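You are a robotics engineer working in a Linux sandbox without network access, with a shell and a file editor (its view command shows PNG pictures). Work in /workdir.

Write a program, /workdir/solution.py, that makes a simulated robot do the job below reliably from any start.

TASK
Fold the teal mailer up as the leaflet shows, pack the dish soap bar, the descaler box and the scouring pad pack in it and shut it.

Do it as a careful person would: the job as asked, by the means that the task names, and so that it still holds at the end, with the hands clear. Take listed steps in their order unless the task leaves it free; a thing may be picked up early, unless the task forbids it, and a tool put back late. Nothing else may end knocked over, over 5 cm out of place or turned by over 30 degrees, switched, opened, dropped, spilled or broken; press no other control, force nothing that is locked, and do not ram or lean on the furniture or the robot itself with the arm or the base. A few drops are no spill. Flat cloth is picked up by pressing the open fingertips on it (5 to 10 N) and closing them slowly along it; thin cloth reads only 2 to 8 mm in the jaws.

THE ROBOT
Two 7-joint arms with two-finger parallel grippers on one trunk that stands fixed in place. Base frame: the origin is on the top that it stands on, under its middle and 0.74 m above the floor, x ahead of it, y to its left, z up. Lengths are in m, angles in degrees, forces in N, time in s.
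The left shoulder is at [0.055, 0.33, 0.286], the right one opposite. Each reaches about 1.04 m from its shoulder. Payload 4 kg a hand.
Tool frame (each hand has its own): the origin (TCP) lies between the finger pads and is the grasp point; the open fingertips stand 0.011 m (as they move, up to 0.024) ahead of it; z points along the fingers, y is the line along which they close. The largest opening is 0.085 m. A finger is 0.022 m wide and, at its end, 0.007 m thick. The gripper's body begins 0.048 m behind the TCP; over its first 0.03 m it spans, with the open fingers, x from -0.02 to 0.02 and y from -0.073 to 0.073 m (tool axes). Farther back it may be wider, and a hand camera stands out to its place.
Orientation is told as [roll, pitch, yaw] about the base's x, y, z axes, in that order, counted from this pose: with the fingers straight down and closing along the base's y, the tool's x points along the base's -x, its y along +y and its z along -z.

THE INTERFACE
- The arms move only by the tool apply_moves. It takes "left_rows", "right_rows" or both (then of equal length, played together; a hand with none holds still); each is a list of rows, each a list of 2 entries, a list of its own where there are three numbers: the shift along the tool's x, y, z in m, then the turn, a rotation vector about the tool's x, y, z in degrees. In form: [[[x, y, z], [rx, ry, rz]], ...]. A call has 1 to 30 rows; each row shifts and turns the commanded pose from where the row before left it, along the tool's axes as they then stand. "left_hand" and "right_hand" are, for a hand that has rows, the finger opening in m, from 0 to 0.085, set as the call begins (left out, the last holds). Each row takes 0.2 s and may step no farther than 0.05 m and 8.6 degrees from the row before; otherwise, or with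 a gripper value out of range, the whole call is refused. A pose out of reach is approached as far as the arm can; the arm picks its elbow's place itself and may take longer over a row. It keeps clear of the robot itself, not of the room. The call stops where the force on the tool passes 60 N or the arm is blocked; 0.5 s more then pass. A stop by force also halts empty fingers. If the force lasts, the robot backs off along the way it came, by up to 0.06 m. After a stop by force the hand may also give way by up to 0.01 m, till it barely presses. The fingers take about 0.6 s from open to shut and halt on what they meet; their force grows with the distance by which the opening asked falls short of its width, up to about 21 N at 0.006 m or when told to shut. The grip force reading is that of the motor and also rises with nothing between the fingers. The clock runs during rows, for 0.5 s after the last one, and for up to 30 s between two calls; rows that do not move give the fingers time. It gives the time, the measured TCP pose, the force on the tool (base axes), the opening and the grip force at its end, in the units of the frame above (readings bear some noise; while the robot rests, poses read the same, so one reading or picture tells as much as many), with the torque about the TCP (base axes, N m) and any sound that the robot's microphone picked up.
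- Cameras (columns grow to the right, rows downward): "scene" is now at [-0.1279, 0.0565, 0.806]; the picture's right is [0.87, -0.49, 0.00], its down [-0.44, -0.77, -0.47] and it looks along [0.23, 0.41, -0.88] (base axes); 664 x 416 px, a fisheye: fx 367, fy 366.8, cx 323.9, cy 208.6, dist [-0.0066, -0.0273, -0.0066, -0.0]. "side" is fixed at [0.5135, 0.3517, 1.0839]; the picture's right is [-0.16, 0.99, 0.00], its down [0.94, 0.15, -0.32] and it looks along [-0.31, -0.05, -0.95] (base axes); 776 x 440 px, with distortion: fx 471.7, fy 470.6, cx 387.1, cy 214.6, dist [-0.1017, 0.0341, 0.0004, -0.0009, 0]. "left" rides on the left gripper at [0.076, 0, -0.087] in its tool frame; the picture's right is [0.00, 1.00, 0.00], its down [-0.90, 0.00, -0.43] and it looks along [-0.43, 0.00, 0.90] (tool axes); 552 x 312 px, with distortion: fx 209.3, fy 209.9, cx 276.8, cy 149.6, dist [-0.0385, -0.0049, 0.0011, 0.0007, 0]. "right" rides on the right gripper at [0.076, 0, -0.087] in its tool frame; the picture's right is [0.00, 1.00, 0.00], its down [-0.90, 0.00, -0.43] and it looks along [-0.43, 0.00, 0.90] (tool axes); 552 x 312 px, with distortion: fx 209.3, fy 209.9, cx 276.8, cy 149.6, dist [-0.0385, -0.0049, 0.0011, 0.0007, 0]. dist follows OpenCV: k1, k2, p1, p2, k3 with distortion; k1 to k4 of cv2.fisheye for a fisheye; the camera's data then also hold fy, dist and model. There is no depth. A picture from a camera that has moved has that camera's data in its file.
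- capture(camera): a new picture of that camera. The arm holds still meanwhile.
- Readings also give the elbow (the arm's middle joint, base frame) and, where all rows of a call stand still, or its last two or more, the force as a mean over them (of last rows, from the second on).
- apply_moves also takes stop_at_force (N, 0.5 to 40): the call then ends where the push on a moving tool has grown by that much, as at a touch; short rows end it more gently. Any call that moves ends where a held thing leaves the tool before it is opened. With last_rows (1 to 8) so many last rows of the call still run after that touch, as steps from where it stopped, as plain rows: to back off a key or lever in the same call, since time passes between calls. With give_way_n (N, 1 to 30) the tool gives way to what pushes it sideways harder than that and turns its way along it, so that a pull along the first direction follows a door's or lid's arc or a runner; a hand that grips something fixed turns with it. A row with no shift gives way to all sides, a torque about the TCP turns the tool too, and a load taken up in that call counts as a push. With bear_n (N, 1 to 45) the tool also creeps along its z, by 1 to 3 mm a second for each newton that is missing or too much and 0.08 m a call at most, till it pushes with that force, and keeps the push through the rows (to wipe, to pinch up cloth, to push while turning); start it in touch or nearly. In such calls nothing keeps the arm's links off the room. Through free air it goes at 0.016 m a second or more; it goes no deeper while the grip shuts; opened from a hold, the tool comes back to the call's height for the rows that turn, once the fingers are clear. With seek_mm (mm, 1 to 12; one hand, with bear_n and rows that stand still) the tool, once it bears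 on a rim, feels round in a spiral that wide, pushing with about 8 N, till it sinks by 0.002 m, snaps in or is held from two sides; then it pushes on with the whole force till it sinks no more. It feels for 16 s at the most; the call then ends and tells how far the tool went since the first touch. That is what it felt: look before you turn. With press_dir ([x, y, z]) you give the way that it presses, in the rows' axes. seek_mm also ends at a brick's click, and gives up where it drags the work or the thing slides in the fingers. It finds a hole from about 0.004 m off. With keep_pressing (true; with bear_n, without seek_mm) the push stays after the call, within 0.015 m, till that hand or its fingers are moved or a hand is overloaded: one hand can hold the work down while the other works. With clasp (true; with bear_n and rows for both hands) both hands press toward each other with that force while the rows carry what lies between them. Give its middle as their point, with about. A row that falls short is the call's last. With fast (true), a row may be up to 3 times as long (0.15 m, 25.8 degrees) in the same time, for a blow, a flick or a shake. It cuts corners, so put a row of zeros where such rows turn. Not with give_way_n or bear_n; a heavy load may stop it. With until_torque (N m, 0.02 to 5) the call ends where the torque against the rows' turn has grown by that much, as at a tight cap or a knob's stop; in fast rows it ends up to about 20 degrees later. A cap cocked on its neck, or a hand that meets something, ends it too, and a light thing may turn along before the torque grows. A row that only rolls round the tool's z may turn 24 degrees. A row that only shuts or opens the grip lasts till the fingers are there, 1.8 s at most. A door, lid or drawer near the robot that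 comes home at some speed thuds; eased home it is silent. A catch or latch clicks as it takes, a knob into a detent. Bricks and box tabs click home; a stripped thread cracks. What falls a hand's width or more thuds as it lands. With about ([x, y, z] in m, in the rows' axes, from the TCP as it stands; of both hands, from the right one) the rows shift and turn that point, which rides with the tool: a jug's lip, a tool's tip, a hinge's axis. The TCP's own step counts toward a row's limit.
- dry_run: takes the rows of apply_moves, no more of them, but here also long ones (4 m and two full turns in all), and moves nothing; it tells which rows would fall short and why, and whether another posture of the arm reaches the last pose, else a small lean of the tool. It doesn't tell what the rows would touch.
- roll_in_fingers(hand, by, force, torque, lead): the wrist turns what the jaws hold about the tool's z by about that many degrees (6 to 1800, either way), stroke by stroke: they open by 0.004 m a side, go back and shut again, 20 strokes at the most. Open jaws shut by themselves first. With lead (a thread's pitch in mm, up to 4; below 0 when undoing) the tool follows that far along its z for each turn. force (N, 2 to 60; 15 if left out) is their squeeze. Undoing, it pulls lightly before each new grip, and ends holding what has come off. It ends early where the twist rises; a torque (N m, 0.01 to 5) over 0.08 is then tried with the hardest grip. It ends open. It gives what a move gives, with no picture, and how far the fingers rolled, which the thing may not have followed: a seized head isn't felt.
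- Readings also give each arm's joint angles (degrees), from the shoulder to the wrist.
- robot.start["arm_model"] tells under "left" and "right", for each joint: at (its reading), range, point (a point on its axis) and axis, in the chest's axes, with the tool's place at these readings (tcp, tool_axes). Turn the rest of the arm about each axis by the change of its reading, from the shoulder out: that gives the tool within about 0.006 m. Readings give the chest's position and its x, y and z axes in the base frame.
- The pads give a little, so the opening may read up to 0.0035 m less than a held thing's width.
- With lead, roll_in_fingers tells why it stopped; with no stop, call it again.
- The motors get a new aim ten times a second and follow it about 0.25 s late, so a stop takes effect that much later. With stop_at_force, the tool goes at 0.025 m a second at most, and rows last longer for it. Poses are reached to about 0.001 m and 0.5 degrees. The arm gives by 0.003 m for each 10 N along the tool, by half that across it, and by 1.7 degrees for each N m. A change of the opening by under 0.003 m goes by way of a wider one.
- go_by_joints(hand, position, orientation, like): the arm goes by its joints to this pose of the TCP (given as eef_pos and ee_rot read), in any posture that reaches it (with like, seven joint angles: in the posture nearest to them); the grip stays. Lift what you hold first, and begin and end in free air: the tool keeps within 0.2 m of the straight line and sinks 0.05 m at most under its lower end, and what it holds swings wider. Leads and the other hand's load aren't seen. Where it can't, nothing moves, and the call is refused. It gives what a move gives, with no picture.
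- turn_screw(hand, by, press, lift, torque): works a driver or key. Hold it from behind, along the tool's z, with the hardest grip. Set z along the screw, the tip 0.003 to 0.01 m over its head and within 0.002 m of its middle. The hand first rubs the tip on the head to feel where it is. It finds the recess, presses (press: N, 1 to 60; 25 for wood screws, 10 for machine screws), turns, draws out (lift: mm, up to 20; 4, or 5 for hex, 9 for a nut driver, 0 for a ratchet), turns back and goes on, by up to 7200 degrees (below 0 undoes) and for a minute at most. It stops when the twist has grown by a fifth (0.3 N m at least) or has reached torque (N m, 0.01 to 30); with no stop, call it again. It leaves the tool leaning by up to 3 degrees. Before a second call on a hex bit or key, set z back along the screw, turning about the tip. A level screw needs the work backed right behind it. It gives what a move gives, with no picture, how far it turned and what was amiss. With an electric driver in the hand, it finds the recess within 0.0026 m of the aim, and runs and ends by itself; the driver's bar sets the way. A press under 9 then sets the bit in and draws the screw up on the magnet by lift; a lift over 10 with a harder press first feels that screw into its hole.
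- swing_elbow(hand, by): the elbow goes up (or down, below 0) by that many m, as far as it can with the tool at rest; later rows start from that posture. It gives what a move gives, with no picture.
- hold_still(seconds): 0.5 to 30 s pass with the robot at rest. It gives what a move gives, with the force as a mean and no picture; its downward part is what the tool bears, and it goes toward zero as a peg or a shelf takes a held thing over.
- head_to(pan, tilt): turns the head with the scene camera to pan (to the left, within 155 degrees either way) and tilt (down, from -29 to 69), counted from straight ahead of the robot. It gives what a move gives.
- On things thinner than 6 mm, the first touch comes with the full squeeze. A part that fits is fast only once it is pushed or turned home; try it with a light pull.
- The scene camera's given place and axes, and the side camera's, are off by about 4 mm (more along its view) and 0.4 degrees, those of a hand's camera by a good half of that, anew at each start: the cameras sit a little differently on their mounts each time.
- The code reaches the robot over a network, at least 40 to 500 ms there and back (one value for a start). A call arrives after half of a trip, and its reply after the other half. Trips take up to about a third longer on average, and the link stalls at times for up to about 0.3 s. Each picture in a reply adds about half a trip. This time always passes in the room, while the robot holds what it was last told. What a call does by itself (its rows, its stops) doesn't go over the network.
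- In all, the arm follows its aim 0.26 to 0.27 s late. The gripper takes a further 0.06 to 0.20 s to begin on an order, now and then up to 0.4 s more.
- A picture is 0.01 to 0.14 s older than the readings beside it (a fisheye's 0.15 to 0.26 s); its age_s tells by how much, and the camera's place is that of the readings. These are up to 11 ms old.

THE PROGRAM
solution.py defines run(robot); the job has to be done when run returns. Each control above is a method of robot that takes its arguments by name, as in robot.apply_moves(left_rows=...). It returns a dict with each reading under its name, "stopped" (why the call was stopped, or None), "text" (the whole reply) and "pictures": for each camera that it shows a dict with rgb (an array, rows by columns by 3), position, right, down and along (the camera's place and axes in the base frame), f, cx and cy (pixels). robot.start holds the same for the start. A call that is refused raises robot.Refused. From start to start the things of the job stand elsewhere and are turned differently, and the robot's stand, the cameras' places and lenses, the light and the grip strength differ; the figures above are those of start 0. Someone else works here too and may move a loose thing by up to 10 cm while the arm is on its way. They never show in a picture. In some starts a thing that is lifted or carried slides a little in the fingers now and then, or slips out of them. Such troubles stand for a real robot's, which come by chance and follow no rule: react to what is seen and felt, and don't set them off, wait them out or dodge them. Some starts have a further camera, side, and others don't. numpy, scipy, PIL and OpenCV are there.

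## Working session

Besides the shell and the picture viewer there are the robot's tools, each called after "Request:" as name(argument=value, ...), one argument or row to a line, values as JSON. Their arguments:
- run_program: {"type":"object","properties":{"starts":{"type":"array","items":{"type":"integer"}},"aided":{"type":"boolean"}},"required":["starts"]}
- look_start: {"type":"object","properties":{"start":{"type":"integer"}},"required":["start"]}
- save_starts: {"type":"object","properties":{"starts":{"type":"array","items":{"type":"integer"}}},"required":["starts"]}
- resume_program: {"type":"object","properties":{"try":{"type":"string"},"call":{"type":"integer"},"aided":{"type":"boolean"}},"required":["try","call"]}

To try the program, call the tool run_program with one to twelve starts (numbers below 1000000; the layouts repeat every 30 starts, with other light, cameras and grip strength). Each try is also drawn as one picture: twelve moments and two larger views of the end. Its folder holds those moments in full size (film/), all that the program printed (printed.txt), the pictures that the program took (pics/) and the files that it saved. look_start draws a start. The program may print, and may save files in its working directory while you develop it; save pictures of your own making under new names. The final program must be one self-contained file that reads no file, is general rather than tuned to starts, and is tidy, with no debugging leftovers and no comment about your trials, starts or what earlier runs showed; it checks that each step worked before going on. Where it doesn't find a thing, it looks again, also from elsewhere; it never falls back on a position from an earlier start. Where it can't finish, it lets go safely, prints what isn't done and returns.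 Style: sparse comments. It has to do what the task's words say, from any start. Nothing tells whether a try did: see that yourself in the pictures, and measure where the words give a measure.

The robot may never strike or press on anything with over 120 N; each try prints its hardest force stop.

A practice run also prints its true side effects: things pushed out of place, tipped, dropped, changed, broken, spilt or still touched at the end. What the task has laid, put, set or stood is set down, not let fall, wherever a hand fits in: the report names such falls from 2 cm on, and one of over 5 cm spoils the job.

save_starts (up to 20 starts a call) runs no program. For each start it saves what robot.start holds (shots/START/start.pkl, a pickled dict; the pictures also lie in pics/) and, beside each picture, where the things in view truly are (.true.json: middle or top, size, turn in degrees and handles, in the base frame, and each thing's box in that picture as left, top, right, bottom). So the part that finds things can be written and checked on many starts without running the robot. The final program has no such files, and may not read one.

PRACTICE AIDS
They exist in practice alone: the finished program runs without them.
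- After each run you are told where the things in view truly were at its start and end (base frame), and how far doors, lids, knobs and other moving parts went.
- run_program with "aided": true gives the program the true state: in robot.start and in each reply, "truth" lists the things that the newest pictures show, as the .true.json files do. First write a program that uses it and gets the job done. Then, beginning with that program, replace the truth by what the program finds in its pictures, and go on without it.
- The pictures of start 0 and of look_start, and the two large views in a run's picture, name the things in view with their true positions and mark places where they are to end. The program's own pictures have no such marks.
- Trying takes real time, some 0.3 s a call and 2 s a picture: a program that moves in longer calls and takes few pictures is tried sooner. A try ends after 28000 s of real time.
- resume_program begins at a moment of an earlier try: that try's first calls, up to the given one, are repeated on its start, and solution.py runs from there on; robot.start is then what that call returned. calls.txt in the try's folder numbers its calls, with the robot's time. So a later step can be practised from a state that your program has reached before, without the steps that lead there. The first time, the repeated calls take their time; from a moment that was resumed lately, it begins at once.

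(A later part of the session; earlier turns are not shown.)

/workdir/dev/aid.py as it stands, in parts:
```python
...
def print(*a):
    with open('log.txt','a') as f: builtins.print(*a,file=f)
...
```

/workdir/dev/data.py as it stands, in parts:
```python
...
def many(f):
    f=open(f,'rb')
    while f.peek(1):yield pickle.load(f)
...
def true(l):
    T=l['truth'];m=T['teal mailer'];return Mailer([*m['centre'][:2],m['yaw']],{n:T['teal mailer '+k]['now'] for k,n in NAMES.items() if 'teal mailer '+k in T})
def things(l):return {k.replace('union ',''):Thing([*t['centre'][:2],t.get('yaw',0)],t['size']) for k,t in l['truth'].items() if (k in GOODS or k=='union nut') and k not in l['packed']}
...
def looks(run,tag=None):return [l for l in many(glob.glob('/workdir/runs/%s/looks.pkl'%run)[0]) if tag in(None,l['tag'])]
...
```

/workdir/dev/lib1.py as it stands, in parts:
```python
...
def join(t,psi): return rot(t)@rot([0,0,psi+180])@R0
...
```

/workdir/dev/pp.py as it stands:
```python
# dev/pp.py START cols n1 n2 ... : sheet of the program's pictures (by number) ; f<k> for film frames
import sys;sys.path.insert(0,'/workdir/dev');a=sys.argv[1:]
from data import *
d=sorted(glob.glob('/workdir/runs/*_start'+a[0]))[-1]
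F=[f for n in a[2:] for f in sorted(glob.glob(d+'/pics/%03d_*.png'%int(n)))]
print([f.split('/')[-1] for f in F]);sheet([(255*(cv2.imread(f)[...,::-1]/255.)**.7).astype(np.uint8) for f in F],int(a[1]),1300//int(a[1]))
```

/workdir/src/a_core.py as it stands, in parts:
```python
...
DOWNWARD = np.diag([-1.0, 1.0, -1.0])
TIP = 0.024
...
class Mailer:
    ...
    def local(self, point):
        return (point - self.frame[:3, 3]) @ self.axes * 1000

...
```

```bash
cd /workdir; cat runs/075_start129/log.txt; ls runs/075_start129/pics | grep png | tr '\n' ' '
```

```text
  see sr 0.14 e-0,-2,-0 #238 t430 L0.3,0.1,0.3 R0.5,0.2,-0.4 M227,-149,-65 fr=90 ba=76 tu=-7 fe+=-11 be+=-6 fe-=-11 be-=-6
p1 #241 t435 L0.0,-0.2,0.0 R0.4,0.8,-0.1 M227,-149,-65 
p3 #245 t437 L-0.5,-0.1,1.0 R-0.6,1.3,0.9 M227,-150,-65 ba=86 be+=9
p5 #249 t439 L-2.5,-3.8,0.3 R2.2,2.8,-0.3 M224,-152,-66 ba=101 be+=21 s+=-2
p7 #253 t441 L-10.0,-9.7,4.5 R11.7,11.7,2.5 M217,-152,-67 tilt1 ba=106 be+=24 s+=-5
p9 #257 t443 L-19.6,-14.8,7.4 R25.4,17.9,8.6 M210,-148,-67 tilt1 fr=92
p11 #261 t445 L-24.9,-17.4,7.9 R30.7,20.8,10.8 M206,-146,-67 tilt1 ba=104 be+=27
p13 #265 t447 L-30.4,-17.3,9.4 R34.0,17.6,8.1 M203,-142,-66 tilt1 fr=94 ba=101 w+=3 t+=2
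p15 #269 t449 L-31.8,-16.0,8.4 R34.5,14.4,5.6 M202,-131,-64 tilt1 ba=99 be+=30 w+=7 s+=-3
END
278_right.png 279_scene.png 280_right.png 283_right.png 284_scene.png 285_left.png 287_right.png 288_scene.png 289_left.png 291_right.png 292_scene.png 293_left.png 295_right.png 296_scene.png 297_left.png 299_right.png 300_scene.png 301_left.png 303_right.png 304_scene.png 305_left.png 307_right.png 308_scene.png 309_left.png 311_right.png 312_scene.png 313_left.png 
```

```bash
cd /workdir; python3 dev/pp.py 129 3 287 288 289 291 292 293 295 296 297 303 304 305
```

```text
['287_right.png', '288_scene.png', '289_left.png', '291_right.png', '292_scene.png', '293_left.png', '295_right.png', '296_scene.png', '297_left.png', '303_right.png', '304_scene.png', '305_left.png']
```

View /workdir/a.png

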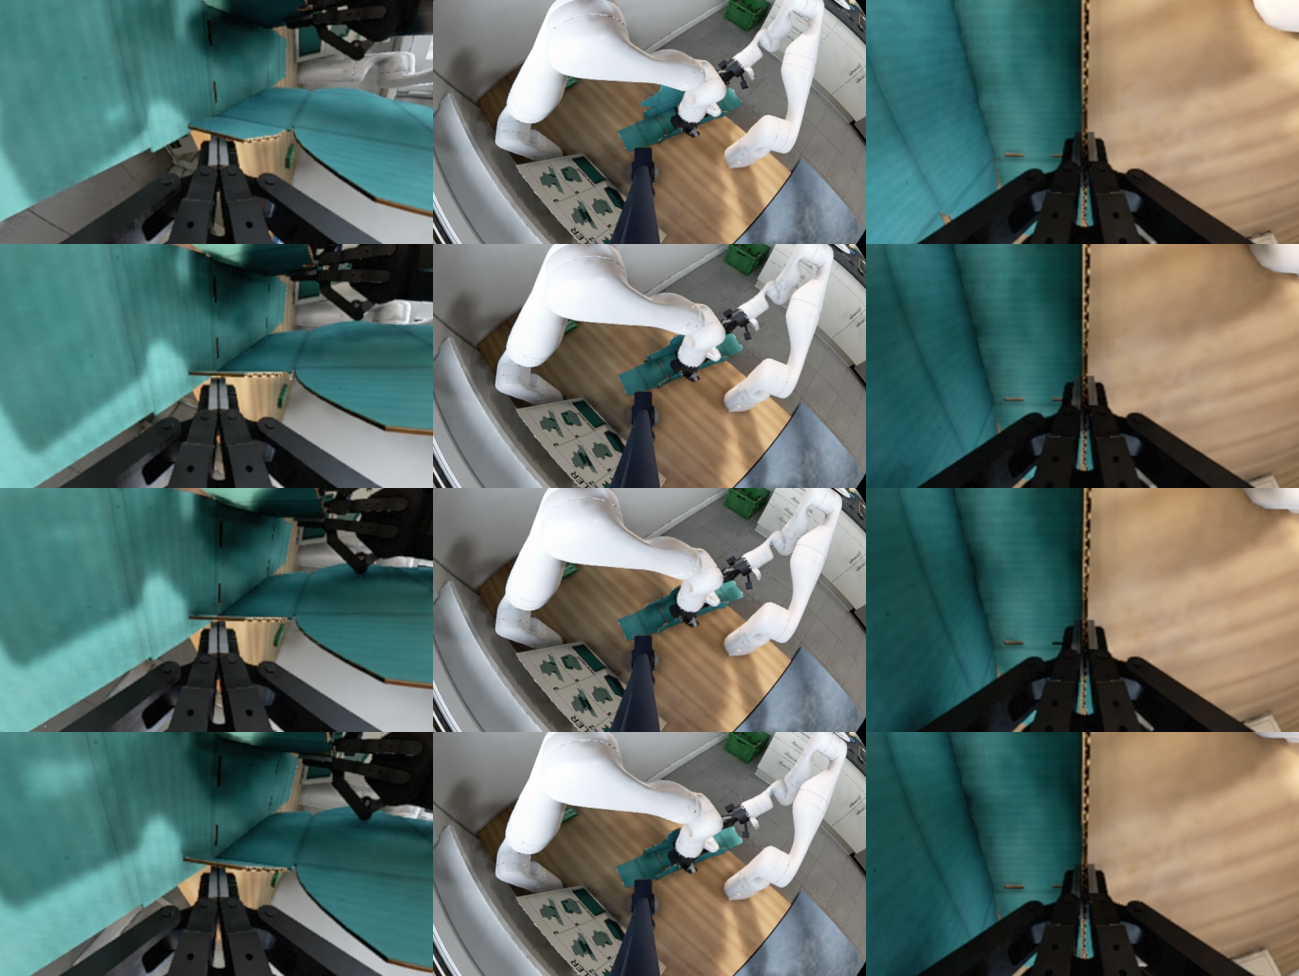

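```bash
cd /workdir
sed -n '/^def hand_at/,/^class Mailer/p' src/a_core.py | head -75; sed -n '/^HAND = /,/^class Arms/p' src/a_core.py | head -120
```

```text
def hand_at(point, lean=(0, 0), camera=0, by=(0, 0, TIP)):
    """The pose with the tool's point `by` on a point (mm), the wrist leaning so and the camera on that side."""
    lean = np.asarray(lean, float)
    R = rot(vec(-lean[..., 1], lean[..., 0], 0)) @ rot(vec(0, 0, np.add(camera, 180))) @ DOWNWARD
    return frame(np.asarray(point) / 1000 - R @ by, R)


def poke(point, normal, lean, camera):
    """The pose in which the shut fingertips touch a face with this outward normal."""
    pose = hand_at(point, lean, camera)
    return frame(normal * (np.abs(normal @ pose[:3, :2]) @ [0.011, 0.0065])) @ pose


def other(hand):
    return HANDS[hand == "left"]


# ---------------------------------------------------------------- the mailer
# Flat blank in mm: u to the right, v towards the lid. name: parent, hinge point, hinge axis, outline.

def blank():
    def mirrored(*half):
        return [*half] + [(-u, v) for u, v in half[::-1]]

    panels = {
        "base": (None, (0, 0), (1, 0), mirrored((93.4, -52.5), (93.4, 52.5))),
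        "front": ("base", (0, -52.5), (-1, 0), mirrored((5, -116), (11, -125), (90, -125), (90, -52.5))),
        "back": ("base", (0, 52.5), (1, 0), mirrored((90, 52.5), (90, 125))),
        "lid": ("back", (0, 125), (1, 0), mirrored((82, 125), (82, 227))),
        "tuck": ("lid", (0, 227), (1, 0), mirrored((77, 227), (77, 283), (64, 296))),
    }
    ear = [(90, 56), (136.6, 56), (136.6, 107), (113, 121.5), (90, 121.5)]
    halves = {
        "front ear": ("front", 90, [(u, -v) for u, v in ear[::-1]]),
        "back ear": ("back", 90, ear),
        "wing": ("lid", 82, [(82, 128), (120, 143), (144.5, 171), (144.5, 199), (82, 222)]),
        "side": ("base", 93.4, [(93.4, -53.5), (166.3, -53.5), (166.3, 53.5), (93.4, 53.5)]),
        "top": ("side", 166.3, [(166.3, -50), (173.1, -50), (173.1, 50), (166.3, 50)]),
        "inner": ("top", 173.1, [(173.1, -49), (243, -46.5), (243, 46.5), (173.1, 49)]),
    }
    for s in (1, -1):
        for name, (parent, hinge, outline) in halves.items():
            panels[name, s] = ((parent, s) if parent in halves else parent, (s * hinge, 0), (0, -s),
                               [(s * u, v) for u, v in outline[::s]])
    return panels


def scatter(outline, step=18):
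    corners = np.array(outline, np.float32)
    rim = [a + (b - a) * t for a, b in zip(corners, np.roll(corners, -1, 0))
           for t in np.arange(0, 1, 1 / np.ceil(norm(b - a) / step))]
    (u0, v0), (u1, v1) = corners.min(0), corners.max(0)
    inside = [(u, v) for u in np.arange(u0, u1, step) for v in np.arange(v0, v1, step)
              if cv2.pointPolygonTest(corners, (float(u), float(v)), True) > step / 3]
    return np.array(rim + inside)


def rim(corners):
    points = np.vstack(np.linspace(corners, np.roll(corners, -1, 0), 24 // len(corners), False, axis=1))
    return points[np.arange(24).clip(0, len(points) - 1)]


PANELS = blank()
SPOTS = {name: scatter(panel[3]) for name, panel in PANELS.items()}
HINGES, AXES = (np.array([(*panel[i], 0) for panel in PANELS.values()]) for i in (1, 2))
RIMS = np.array([vec(*rim(panel[3]).T, 0) for panel in PANELS.values()]) / 1000


class Mailer:
HAND = np.array([[0, 0, 0.014, 0.011], [0, 0, -0.008, 0.014], [0, 0.015, -0.035, 0.02], [0, -0.015, -0.035, 0.02],
                 [0, 0.045, -0.07, 0.026], [0, -0.045, -0.07, 0.026], [0, 0, -0.085, 0.04], [0.078, 0, -0.1, 0.034],
                 [0.05, 0, -0.18, 0.04]] + [[0, 0, -z, 0.047] for z in (0.12, 0.17, 0.22, 0.27, WRIST)])
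RADII = np.r_[HAND[:, 3], [0.05] * 9]
COLUMNS = {"left": (0.06, 0.33, 0, 0.27, 0.048), "right": (0.06, -0.33, 0, 0.27, 0.048),
           "foot": (0, 0, 0, 0.08, 0.05), "mast": (-0.02, 0, 0, 0.75, 0.04), "head": (0, 0, 0.82, 0.82, 0.13)}


def clearance(centres, spheres):
    """For each pose, the gap between the arm's spheres and other spheres."""
    square = (centres ** 2).sum(-1)[..., None] - 2 * centres @ np.swapaxes(spheres[..., :3], -1, -2)
    square += (spheres[..., None, :, :3] ** 2).sum(-1)
    gaps = (np.sqrt(np.maximum(square, 0)) - spheres[..., None, :, 3]).min(-1)
    return (gaps - RADII[:centres.shape[-2]]).min(-1)


def gaps_to_points(centres, points):
    return np.minimum(cKDTree(points).query(centres, distance_upper_bound=0.25)[0], 0.25) - RADII[:centres.shape[-2]]


def clearance_to_points(centres, points, first=0):
    return gaps_to_points(centres, points)[..., first:].min(-1)


def posture(hand, path):
    """Joint angles along a path, with the elbow up and the wrist flipped only where it would near its stops."""
    R = path[..., :3, :3]
    to_wrist = path[..., :3, 3] - WRIST * R[..., 2] - SHOULDER[hand]
    reach = np.clip(norm(to_wrist), 0.11, 0.734)
    pan = heading(to_wrist)
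    bend = np.degrees(np.arccos((reach ** 2 - UPPER_ARM ** 2 - FOREARM ** 2) / (2 * UPPER_ARM * FOREARM)))
    dip = np.degrees(np.arccos(unit(to_wrist)[..., 2]) - np.arcsin(FOREARM * sin(bend) / reach))
    fore, across = vec(cos(pan) * sin(dip + bend), sin(pan) * sin(dip + bend), cos(dip + bend)), vec(-sin(pan), cos(pan), 0)
    M = np.stack([np.cross(across, fore), across, fore], -2) @ R
    raw = heading(M[..., :, 2])
    twist = np.unwrap(raw, period=180)
    roll = np.unwrap(raw - twist - heading(M[..., 2, :]), period=360)
    nod = np.degrees(np.arccos(np.clip(M[..., 2, 2], -1, 1))) * cos(twist - raw)

    def centred(a):
        return a - 360 * np.round((a.max(-1) + a.min(-1)) / 720)[..., None]

    one, two = (vec(-pan, dip, 0, bend, centred(twist + flip), nod * cos(flip), centred(roll + flip)) for flip in (0, 180))
    strain = [(np.abs(q[..., 4::2]) - [20, 0]).max((-1, -2), keepdims=True, initial=150) + (q[..., -1:, 5:6] < 0) for q in (one, two)]
    return np.where(strain[0] <= strain[1], one, two)


def arm_centres(hand, pose, elbow):
    grip = apply(pose, HAND[:, :3])
    wrist = grip[..., -1, :]
    links = ([wrist + (elbow - wrist) * t for t in (0.2, 0.4, 0.6, 0.8, 1)]
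             + [elbow + (SHOULDER[hand] - elbow) * t for t in (0.15, 0.3, 0.45, 0.6)])
    return np.concatenate([grip, np.stack(links, -2)], -2)


def forward(hand, joints):
    """The tool's pose and the elbow at these joint angles."""
    q = np.moveaxis(np.asarray(joints, float), -1, 0)
    upper = rot(vec(0, 0, -q[0])) @ rot(vec(0, q[1], 0))
    fore = upper @ rot(vec(0, 0, q[2])) @ rot(vec(0, q[3], 0))
    tool = fore @ rot(vec(0, 0, q[4])) @ rot(vec(0, q[5], 0)) @ rot(vec(0, 0, q[6] + 180))
    elbow = SHOULDER[hand] + UPPER_ARM * upper[..., 2]
    return frame(elbow + FOREARM * fore[..., 2] + WRIST * tool[..., 2], tool), elbow


def arm_at(hand, joints):
    return arm_centres(hand, *forward(hand, joints))


def own_room(hand, centres):
    x, y, z = np.moveaxis(centres, -1, 0).astype(np.float32, order="C")
    upper_arm = norm(centres[..., [0, 0, 6, 7, 7], :] - centres[..., [-1, -2, -2, -1, -3], :]).min(-1)
    gaps = [(z - RADII)[..., 4:].min(-1) + 0.01, upper_arm - 0.12]
    for name, (a, b, low, high, radius) in COLUMNS.items():
        if name == other(hand):
            high, radius = high + 0.13, radius + 0.03
        gap = np.sqrt((x - a) ** 2 + (y - b) ** 2 + (z - z.clip(low, high)) ** 2) - RADII
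        gaps.append(gap[..., :len(HAND) if name == hand else None].min(-1) - radius)
    return np.min(gaps, 0)


def arm_shape(hand, path):
    """Sphere centres of the arm along a path, and how much room (m) it has to its limits in each pose."""
    q = posture(hand, path)
    elbow = SHOULDER[hand] + UPPER_ARM * vec(cos(q[..., 0]) * sin(q[..., 1]), -sin(q[..., 0]) * sin(q[..., 1]), cos(q[..., 1]))
    centres = arm_centres(hand, path, elbow)
    reach = norm(centres[..., len(HAND) - 1, :] - SHOULDER[hand])
    spare = ([185, 115, 165] - np.abs(q[..., 4:])).min(-1)
    return centres, np.min([reach - 0.25, 0.725 - reach, spare * 0.002, own_room(hand, centres)], 0)


def as_spheres(centres):
    return vec(*np.moveaxis(centres, -1, 0), RADII[:centres.shape[-2]])


class Arms:
```

```bash
cd /workdir; sed -n '/^class Arms/,$p' src/a_core.py; cat > /tmp/t.py <<'E'
import sys;sys.path.insert(0,'/workdir/dev')
from data import *
for d in sorted(glob.glob('/workdir/runs/07[34]_start*')):
    R=list(many(d+'/readings.pkl'));L=[(l['views'][0]['reading']['time_s'],true(l),l['doing'],l['worker']) for l in many(d+'/looks.pkl') if 'teal mailer' in l['truth']];o=[]
    for (t0,M,w,h),(t1,*_) in zip(L,L[1:]):
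        if not w.startswith('folding the ears'):continue
        rr=[r for r in R if t0<r['time_s']<t1];P=[]
        for r in rr:
            Q=Rotation.from_euler('xyz',r[h+'_ee_rot'],degrees=True).as_matrix()@DOWNWARD;p=M.local(r[h+'_eef_pos']+Q[:,2]*TIP)
            if abs(p[0])<85 and 15<abs(p[1])<45 and p[2]<33 and Q[2,2]>-.6:P.append(r[h+'_wrist_force']@M.axes*[*np.sign(p[:2]),1])
        if P:o.append(' '.join('%.1f'%x for x in P[-1]))
    print(d[-3:],' | '.join(o))
E
OMP_NUM_THREADS=1 python3 /tmp/t.py
```

```text
class Arms:
    """Moves the two arms by absolute poses."""

    def __init__(self, robot):
        self.robot, self.reading, self.clicks, self.barred = robot, robot.start, 0, []
        self.aim = {hand: self.pose(hand) for hand in HANDS}
        self.asked = {hand: self.opening(hand) for hand in HANDS}

    def pose(self, hand):
        R = Rotation.from_euler("xyz", self.reading[hand + "_ee_rot"], degrees=True).as_matrix()
        return frame(self.reading[hand + "_eef_pos"], R @ DOWNWARD)

    def joints(self, hand):
        return SENSE[hand] * self.reading[hand + "_joint angles"]

    def spheres(self, hand):
        return as_spheres(arm_centres(hand, self.pose(hand), np.array(self.reading[hand + "_elbow"])))

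    def force(self, hand):
        return np.array(self.reading.get(hand + "_mean force", self.reading[hand + "_wrist_force"]))

    def opening(self, hand):
        return self.reading[hand + "_gripper_width"]

    def holds(self, hand):
        return self.opening(hand) > self.asked[hand] + 0.0015

    def shape(self, hand, path):
        """As arm_shape, with no room near a pose at which this arm has fallen short."""
        centres, room = arm_shape(hand, path)
        for pose in (pose for arm, pose in self.barred if arm == hand):
            room = np.minimum(room, norm(centres[..., :len(HAND), :] - apply(pose, HAND[:, :3])).max(-1) - 0.05)
        return centres, room

    def play(self, hand, path, grip=None, **options):
        """Plays one pose a row. Tells whether it ran to the end."""
        holding = self.holds(hand) and self.asked[hand] == 0 and grip is None
        if grip is not None:
            self.asked[hand] = options[hand + "_hand"] = float(grip)
        while len(path):
            part = np.array(path[:30])
            rows = [[((b - a)[:3, 3] @ a[:3, :3]).tolist(), turn_between(a, b).tolist()]
                    for a, b in zip([self.aim[hand], *part], part)]
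            try:
                self.reading = self.robot.apply_moves(**{hand + "_rows": rows}, **options)
            except self.robot.Refused as refusal:
                raise Trouble(str(refusal)) from None
            self.clicks += self.reading["text"].count("click")
            options.pop(hand + "_hand", None)
            stopped, pose = self.reading["stopped"], self.pose(hand)
            off = max(norm((pose - part[-1])[:3, 3]), 0.002 * norm(turn_between(pose, part[-1])))
            short = off > 0.012 and "out of reach" in self.reading["text"]
            adrift = off > 0.0045 and norm(self.force(hand)) < 3
            self.aim[hand] = pose if stopped or short or adrift or "bear_n" in options else part[-1]
            if not stopped:
                if short:
                    self.barred.append((hand, pose))
                    raise FellShort(f"the {hand} arm fell short of its aim")
                path = path[30:]
            elif "left the tool" in stopped and not holding:
                path = path[norm((part - pose)[:, :3, 3]).argmin() + 1:]
            elif "as much as was asked" in stopped:
                return False
            else:
                raise Trouble(stopped)
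        return True

    def follow(self, hand, stations, step=0.012, angle=6, grip=None, **options):
        stations = [self.aim[hand]] + list(stations)
        path = [pose for a, b in zip(stations, stations[1:]) for pose in between(a, b, step, angle)]
        return self.play(hand, path, grip, **options)

    def shift(self, hand, by, step=0.012, **options):
        return self.follow(hand, [frame(by) @ self.aim[hand]], step, **options)

    def back_off(self, hand, distance):
        self.shift(hand, -distance * self.aim[hand][:3, 2], 0.02)

    def wait(self, hand, rows=4, grip=None, **options):
        self.play(hand, [self.aim[hand]] * rows, grip, **options)

    def feel(self, hand, by, force=3, step=0.001):
        """Tells whether the hand touched something on this way."""
        return not self.shift(hand, by, step, stop_at_force=force)

    def swing(self, hand, joints, pose=None, splits=2):
        """Goes by the joints; a refused leg is halved, and at last followed in rows."""
        pose = forward(hand, joints)[0] if pose is None else pose
        angles = Rotation.from_matrix(pose[:3, :3] @ DOWNWARD).as_euler("xyz", degrees=True)
        try:
            self.reading = self.robot.go_by_joints(hand=hand, position=pose[:3, 3].tolist(),
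                                                   orientation=angles.tolist(), like=(SENSE[hand] * joints).tolist())
        except self.robot.Refused:
            if not splits:
                return self.follow(hand, [*forward(hand, np.linspace(self.joints(hand), joints, 6))[0][1:-1], pose], 0.03, 8)
            self.swing(hand, (self.joints(hand) + joints) / 2, None, splits - 1)
            return self.swing(hand, joints, pose, splits - 1)
        self.aim[hand] = self.pose(hand) if self.reading["stopped"] else pose
        if self.reading["stopped"]:
            raise Trouble(self.reading["stopped"])

    def gaps(self, hand, centres, points):
        return np.stack([clearance(centres, self.spheres(other(hand))), clearance_to_points(centres, points),
                         centres[..., 0, 2] - 0.03, own_room(hand, centres) + 0.015], -1)

    def way_out(self, hand, pose, points, grip):
        """A pose in free air that a straight move joins to this one."""
        ways = unit([UP, -pose[:3, 2]] + [[cos(a), sin(a), z] for a in range(0, 360, 30) for z in (0.25, 1, 2.5)])
        lengths = np.arange(0, 0.2, 0.015)
        poses = frame(ways[:, None] * lengths[:, None]) @ pose
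        centres, room = arm_shape(hand, poses)
        fingers = [apply(poses, HAND[:4, :3] * [1, 0.5, 1] + [0, y, 0]) for y in (grip / 2, -grip / 2)]
        gaps = [self.gaps(hand, centres, points), room[..., None] + 0.06] + [gaps_to_points(part, points) for part in (centres, *fingers)]
        gaps = np.minimum(np.concatenate(gaps, -1), 0.07)
        squeeze = np.maximum.accumulate(np.maximum(np.minimum(gaps[:, :1], 0.02) - gaps, 0).max(-1), 1)
        return poses.reshape(-1, 4, 4)[np.argmax(gaps.min(-1) - 5 * squeeze - 0.05 * lengths)]

    def ease(self, hand):
        """Takes a downward push off."""
        for _ in range(4):
            push = self.force(hand)[2]
            if push < 4:
                break
            self.aim[hand] = self.pose(hand)
            self.shift(hand, UP * min(0.0004 * push + 0.002, 0.014), 0.007)
            self.aim[hand] = self.pose(hand)

    def leave(self, hand, points):
        with suppress(FellShort):
            self.ease(hand)
            self.follow(hand, [self.way_out(hand, self.aim[hand], points, self.opening(hand))], 0.03)

    def travel(self, hand, path, points, grip=0):
        """Goes round the other arm, the mast and these points to free air before a path, in a posture that suits it."""
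        self.leave(hand, points)
        if self.opening(hand) > 0.01:
            self.wait(hand, 1, 0)
        if self.opening(hand) > 0.0015:
            self.wait(hand, 3, 0)
        if self.holds(hand):
            self.wait(hand, 3, 0.06)
            self.shift(hand, 0.06 * UP)
            raise Trouble(f"the {hand} fingers shut on something")
        entry = self.way_out(hand, path[0], points, grip)
        start, end = self.joints(hand), posture(hand, np.array([entry, *path]))[0]
        wanted = np.minimum(self.gaps(hand, arm_at(hand, [start, end]), points).min(0) - 0.005, [0.03, 0.06, 0.03, 0.03])

        def lack(vias):
            stops = np.array([start, *vias, end])
            legs = arm_at(hand, np.linspace(stops[:-1], stops[1:], 20))
            tips = legs[..., 0, :]
            return max((wanted - self.gaps(hand, legs, points)).max(), (tips[[0, -1]].min(0) - tips)[..., 2].max() - 0.04,
                       norm(tips - np.linspace(tips[0], tips[-1], 20)).max() - 0.17)

        rng = np.random.default_rng(0)
        best = lack([]), []
        for count in (1, 2, 2, 3, 3):
            vias = np.linspace(start, end, count + 2)[1:-1]
            least = lack(vias)
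            for _ in range(120):
                if best[0] <= 0:
                    break
                trial = np.clip(vias + rng.normal(0, rng.choice([4, 10, 20]), vias.shape), -STOPS, STOPS)
                least, vias = min((least, vias), (lack(trial), trial), key=lambda way: way[0])
                best = min(best, (least, vias), key=lambda way: way[0])
        if best[0] > 0.02:
            raise Trouble(f"no free way for the {hand} arm")
        for a, b in zip([start, *best[1]], [*best[1], end]):
            line = np.linspace(a, b, 21)[1:]
            need = np.cumsum(np.abs(b - a).max() / 20 / np.interp(self.gaps(hand, arm_at(hand, line), points)[:, 1], [0.04, 0.2], [18, 90]))
            legs = int(np.ceil(need[-1]))
            for via in line[np.searchsorted(need, need[-1] * np.arange(1, legs) / legs)]:
                self.swing(hand, via)
            self.swing(hand, b, entry if b is end else None)
        self.follow(hand, [entry] * 2, 0.025)

    def approach(self, hand, pose, grip=None):
        way = (self.aim[hand] - pose)[:3, 3]
        self.follow(hand, [self.aim[hand]] * (2 if grip else 0) + [frame(way * t) @ pose for t in (0.2, 0.06, 0)], 0.025, grip=grip)
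102 -0.3 -0.8 0.7 | 0.5 -0.5 -1.3 | 1.0 -1.7 1.0 | 0.7 -0.8 -0.2
105 -0.3 -1.0 1.1 | -0.3 -1.0 0.1 | 0.0 -1.7 -0.6 | 0.4 -0.4 -0.4
106 0.3 -1.1 0.1 | 0.0 -1.5 0.2 | -0.3 -2.6 -1.0 | 0.3 -1.0 -0.1
107 1.5 0.2 -1.3 | 1.8 -0.4 0.9 | 1.1 -0.5 0.4 | 0.5 -0.9 0.3
108 1.5 -0.2 1.4 | 0.3 -0.5 0.3 | 0.2 -1.1 -0.2 | 0.7 -0.8 -0.7
113 0.7 0.7 0.6 | -0.2 -1.3 0.8 | 1.0 -1.5 0.7 | 0.3 0.2 0.5
114 
117 0.8 -1.3 1.8 | 0.4 -1.6 1.1 | 0.2 -1.4 -0.2 | 0.7 -1.0 -0.6
118 1.1 0.5 1.5 | 0.1 -0.9 0.1 | 0.8 -1.2 -0.3 | 0.5 -0.2 -0.1
t92 1.2 -1.4 0.5 | -0.6 -1.2 -0.8 | 0.1 -1.9 0.7 | 0.3 -0.5 -0.2
t97 0.4 -1.0 0.6 | -0.1 -0.8 -0.2 | 0.3 -0.6 0.0 | -0.2 -1.1 0.5
t98 0.1 -0.7 0.6 | 1.0 -0.6 -0.2 | 0.6 -0.4 0.3 | 0.2 -1.1 0.6
114 0.2 -1.0 0.7 | 1.0 -0.2 -1.5 | 0.2 -1.0 -0.2 | -0.6 -1.3 0.7
120 0.2 -0.1 1.1 | -0.1 -0.9 -0.7 | 0.2 -0.7 0.1 | 0.3 -1.5 0.6
121 0.1 -1.6 -0.2 | 1.1 -1.3 -0.6 | 0.7 -0.9 -0.7 | -0.4 -0.8 0.0
123 1.1 -1.5 0.4 | 0.8 -0.8 -0.7 | -1.0 -2.3 -0.5 | -0.5 -1.0 0.4
124 0.1 -0.0 0.4 | 0.6 -0.8 -0.7 | 0.6 -0.5 -1.1 | 0.2 -0.6 0.0
125 0.0 0.0 0.1 | 1.0 -0.7 -1.4 | 0.4 -1.1 -0.9 | -0.1 -0.6 -0.3
129 24.1 15.3 3.7 | 1.9 -0.3 -0.1
131 0.9 -0.9 0.2 | 0.0 -1.3 -0.5 | 0.5 -1.2 -0.3 | -0.2 -0.9 -1.0
133 24.3 15.8 5.7 | -0.6 -1.2 -0.3 | 1.2 -0.5 1.6 | 1.1 -0.8 -0.5 | -0.1 -0.8 0.5
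139 0.2 -0.8 1.2 | 0.6 -1.3 -1.1 | 1.0 -1.2 0.0 | 0.8 -1.1 -0.2
140 -0.1 -1.6 0.6 | -0.7 -0.8 0.0 | -0.0 0.3 0.2 | 0.6 -0.0 0.2
141 -0.1 -0.1 0.1 | -0.0 -1.5 -0.1 | 0.1 -0.5 -0.1 | -0.0 -0.6 -0.4
```

```bash
cd /workdir; sed -n '/== packing the dish/,$p' runs/074_start114/log.txt | cut -c1-200 | head -40; cat > /tmp/t.py <<'E'
import sys;sys.path.insert(0,'/workdir/dev')
from data import *
for l in looks('074_start114'):
    if l['doing'].startswith('pack'):
        print(l['tag'],l['n'],{k[:2]:np.round(t.place*[1e3,1e3,1]).astype(int).tolist() for k,t in things(l).items()},np.round(l['things']['dish soap bar']*[1e3,1e3,1]),np.round(l['table'],3))
E
OMP_NUM_THREADS=1 python3 /tmp/t.py | head -8
```

```text
== packing the dish soap bar
   REFUSED go_by_joints it found no way there; nothing moved [ -31.   21.  -12.  141.   51. -104.  -17.]
rake l
aside di 1 48 108
  see slr 0.06 e-0,-0,0 #611 t987 L-0.1,-0.1,-0.1 R-0.2,-0.1,-0.2 M289,-30,-95 
found dis 374 -50 100 e551
packing the dish soap bar: no place where the hands can do the step
  see slr 0.05 e-1,-0,-0 #618 t994 L0.0,-0.0,0.2 R-0.0,0.1,0.3 M289,-30,-95 
packing the dish soap bar: no place where the hands can do the step
  see slr 0.05 e-0,-0,-0 #625 t1001 L-0.0,-0.2,0.1 R0.2,0.1,0.0 M289,-30,-95 
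packing the dish soap bar: no place where the hands can do the step
  see slr 0.06 e-0,0,0 #632 t1009 L0.1,0.2,-0.1 R-0.1,-0.1,0.2 M289,-30,-95 
packing the dish soap bar: no place where the hands can do the step
  see slr 0.05 e-1,-0,-0 #639 t1016 L0.0,0.2,0.0 R-0.1,0.0,-0.3 M289,-30,-95 
packing the dish soap bar: no place where the hands can do the step
  see slr 0.05 e-1,-1,-0 #646 t1024 L0.0,0.1,-0.1 R-0.0,-0.1,0.1 M289,-30,-95 
packing the dish soap bar: no place where the hands can do the step
  see slr 0.06 e-0,1,0 #653 t1033 L0.0,0.1,0.1 R-0.1,0.1,0.0 M289,-30,-95 
packing the dish soap bar: it failed again and again
NOT DONE
thing 600 {'di': [8, 476, 107], 'de': [205, 620, -66], 'sc': [96, 174, 172], 'nu': [310, 320, 92]} [ 11. 481. 107.] [ 0.037  0.08  -0.45 ]
see 611 {'di': [38, 387, 106], 'de': [205, 620, -66], 'sc': [96, 174, 172], 'nu': [310, 320, 92]} [ 10. 477. 108.] [ 0.037  0.08  -0.45 ]
see 618 {'di': [38, 387, 106], 'de': [205, 620, -66], 'sc': [96, 174, 172], 'nu': [310, 320, 92]} [374. -50. 100.] [ 0.037  0.08  -0.45 ]
see 625 {'di': [38, 387, 106], 'de': [205, 620, -66], 'sc': [96, 174, 172], 'nu': [310, 320, 92]} [374. -48. 100.] [ 0.037  0.08  -0.45 ]
see 632 {'di': [38, 387, 106], 'de': [205, 620, -66], 'sc': [96, 174, 172], 'nu': [310, 320, 92]} [375. -57. 100.] [ 0.037  0.08  -0.45 ]
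see 639 {'di': [38, 387, 106], 'de': [205, 620, -66], 'sc': [96, 174, 172], 'nu': [310, 320, 92]} [374. -53. 100.] [ 0.037  0.08  -0.45 ]
see 646 {'di': [38, 387, 106], 'de': [205, 620, -66], 'sc': [96, 174, 172], 'nu': [310, 320, 92]} [373. -56.  99.] [ 0.037  0.08  -0.45 ]
see 653 {'di': [38, 387, 106], 'de': [205, 620, -66], 'sc': [96, 174, 172], 'nu': [310, 320, 92]} [374. -53. 100.] [ 0.037  0.08  -0.45 ]
```

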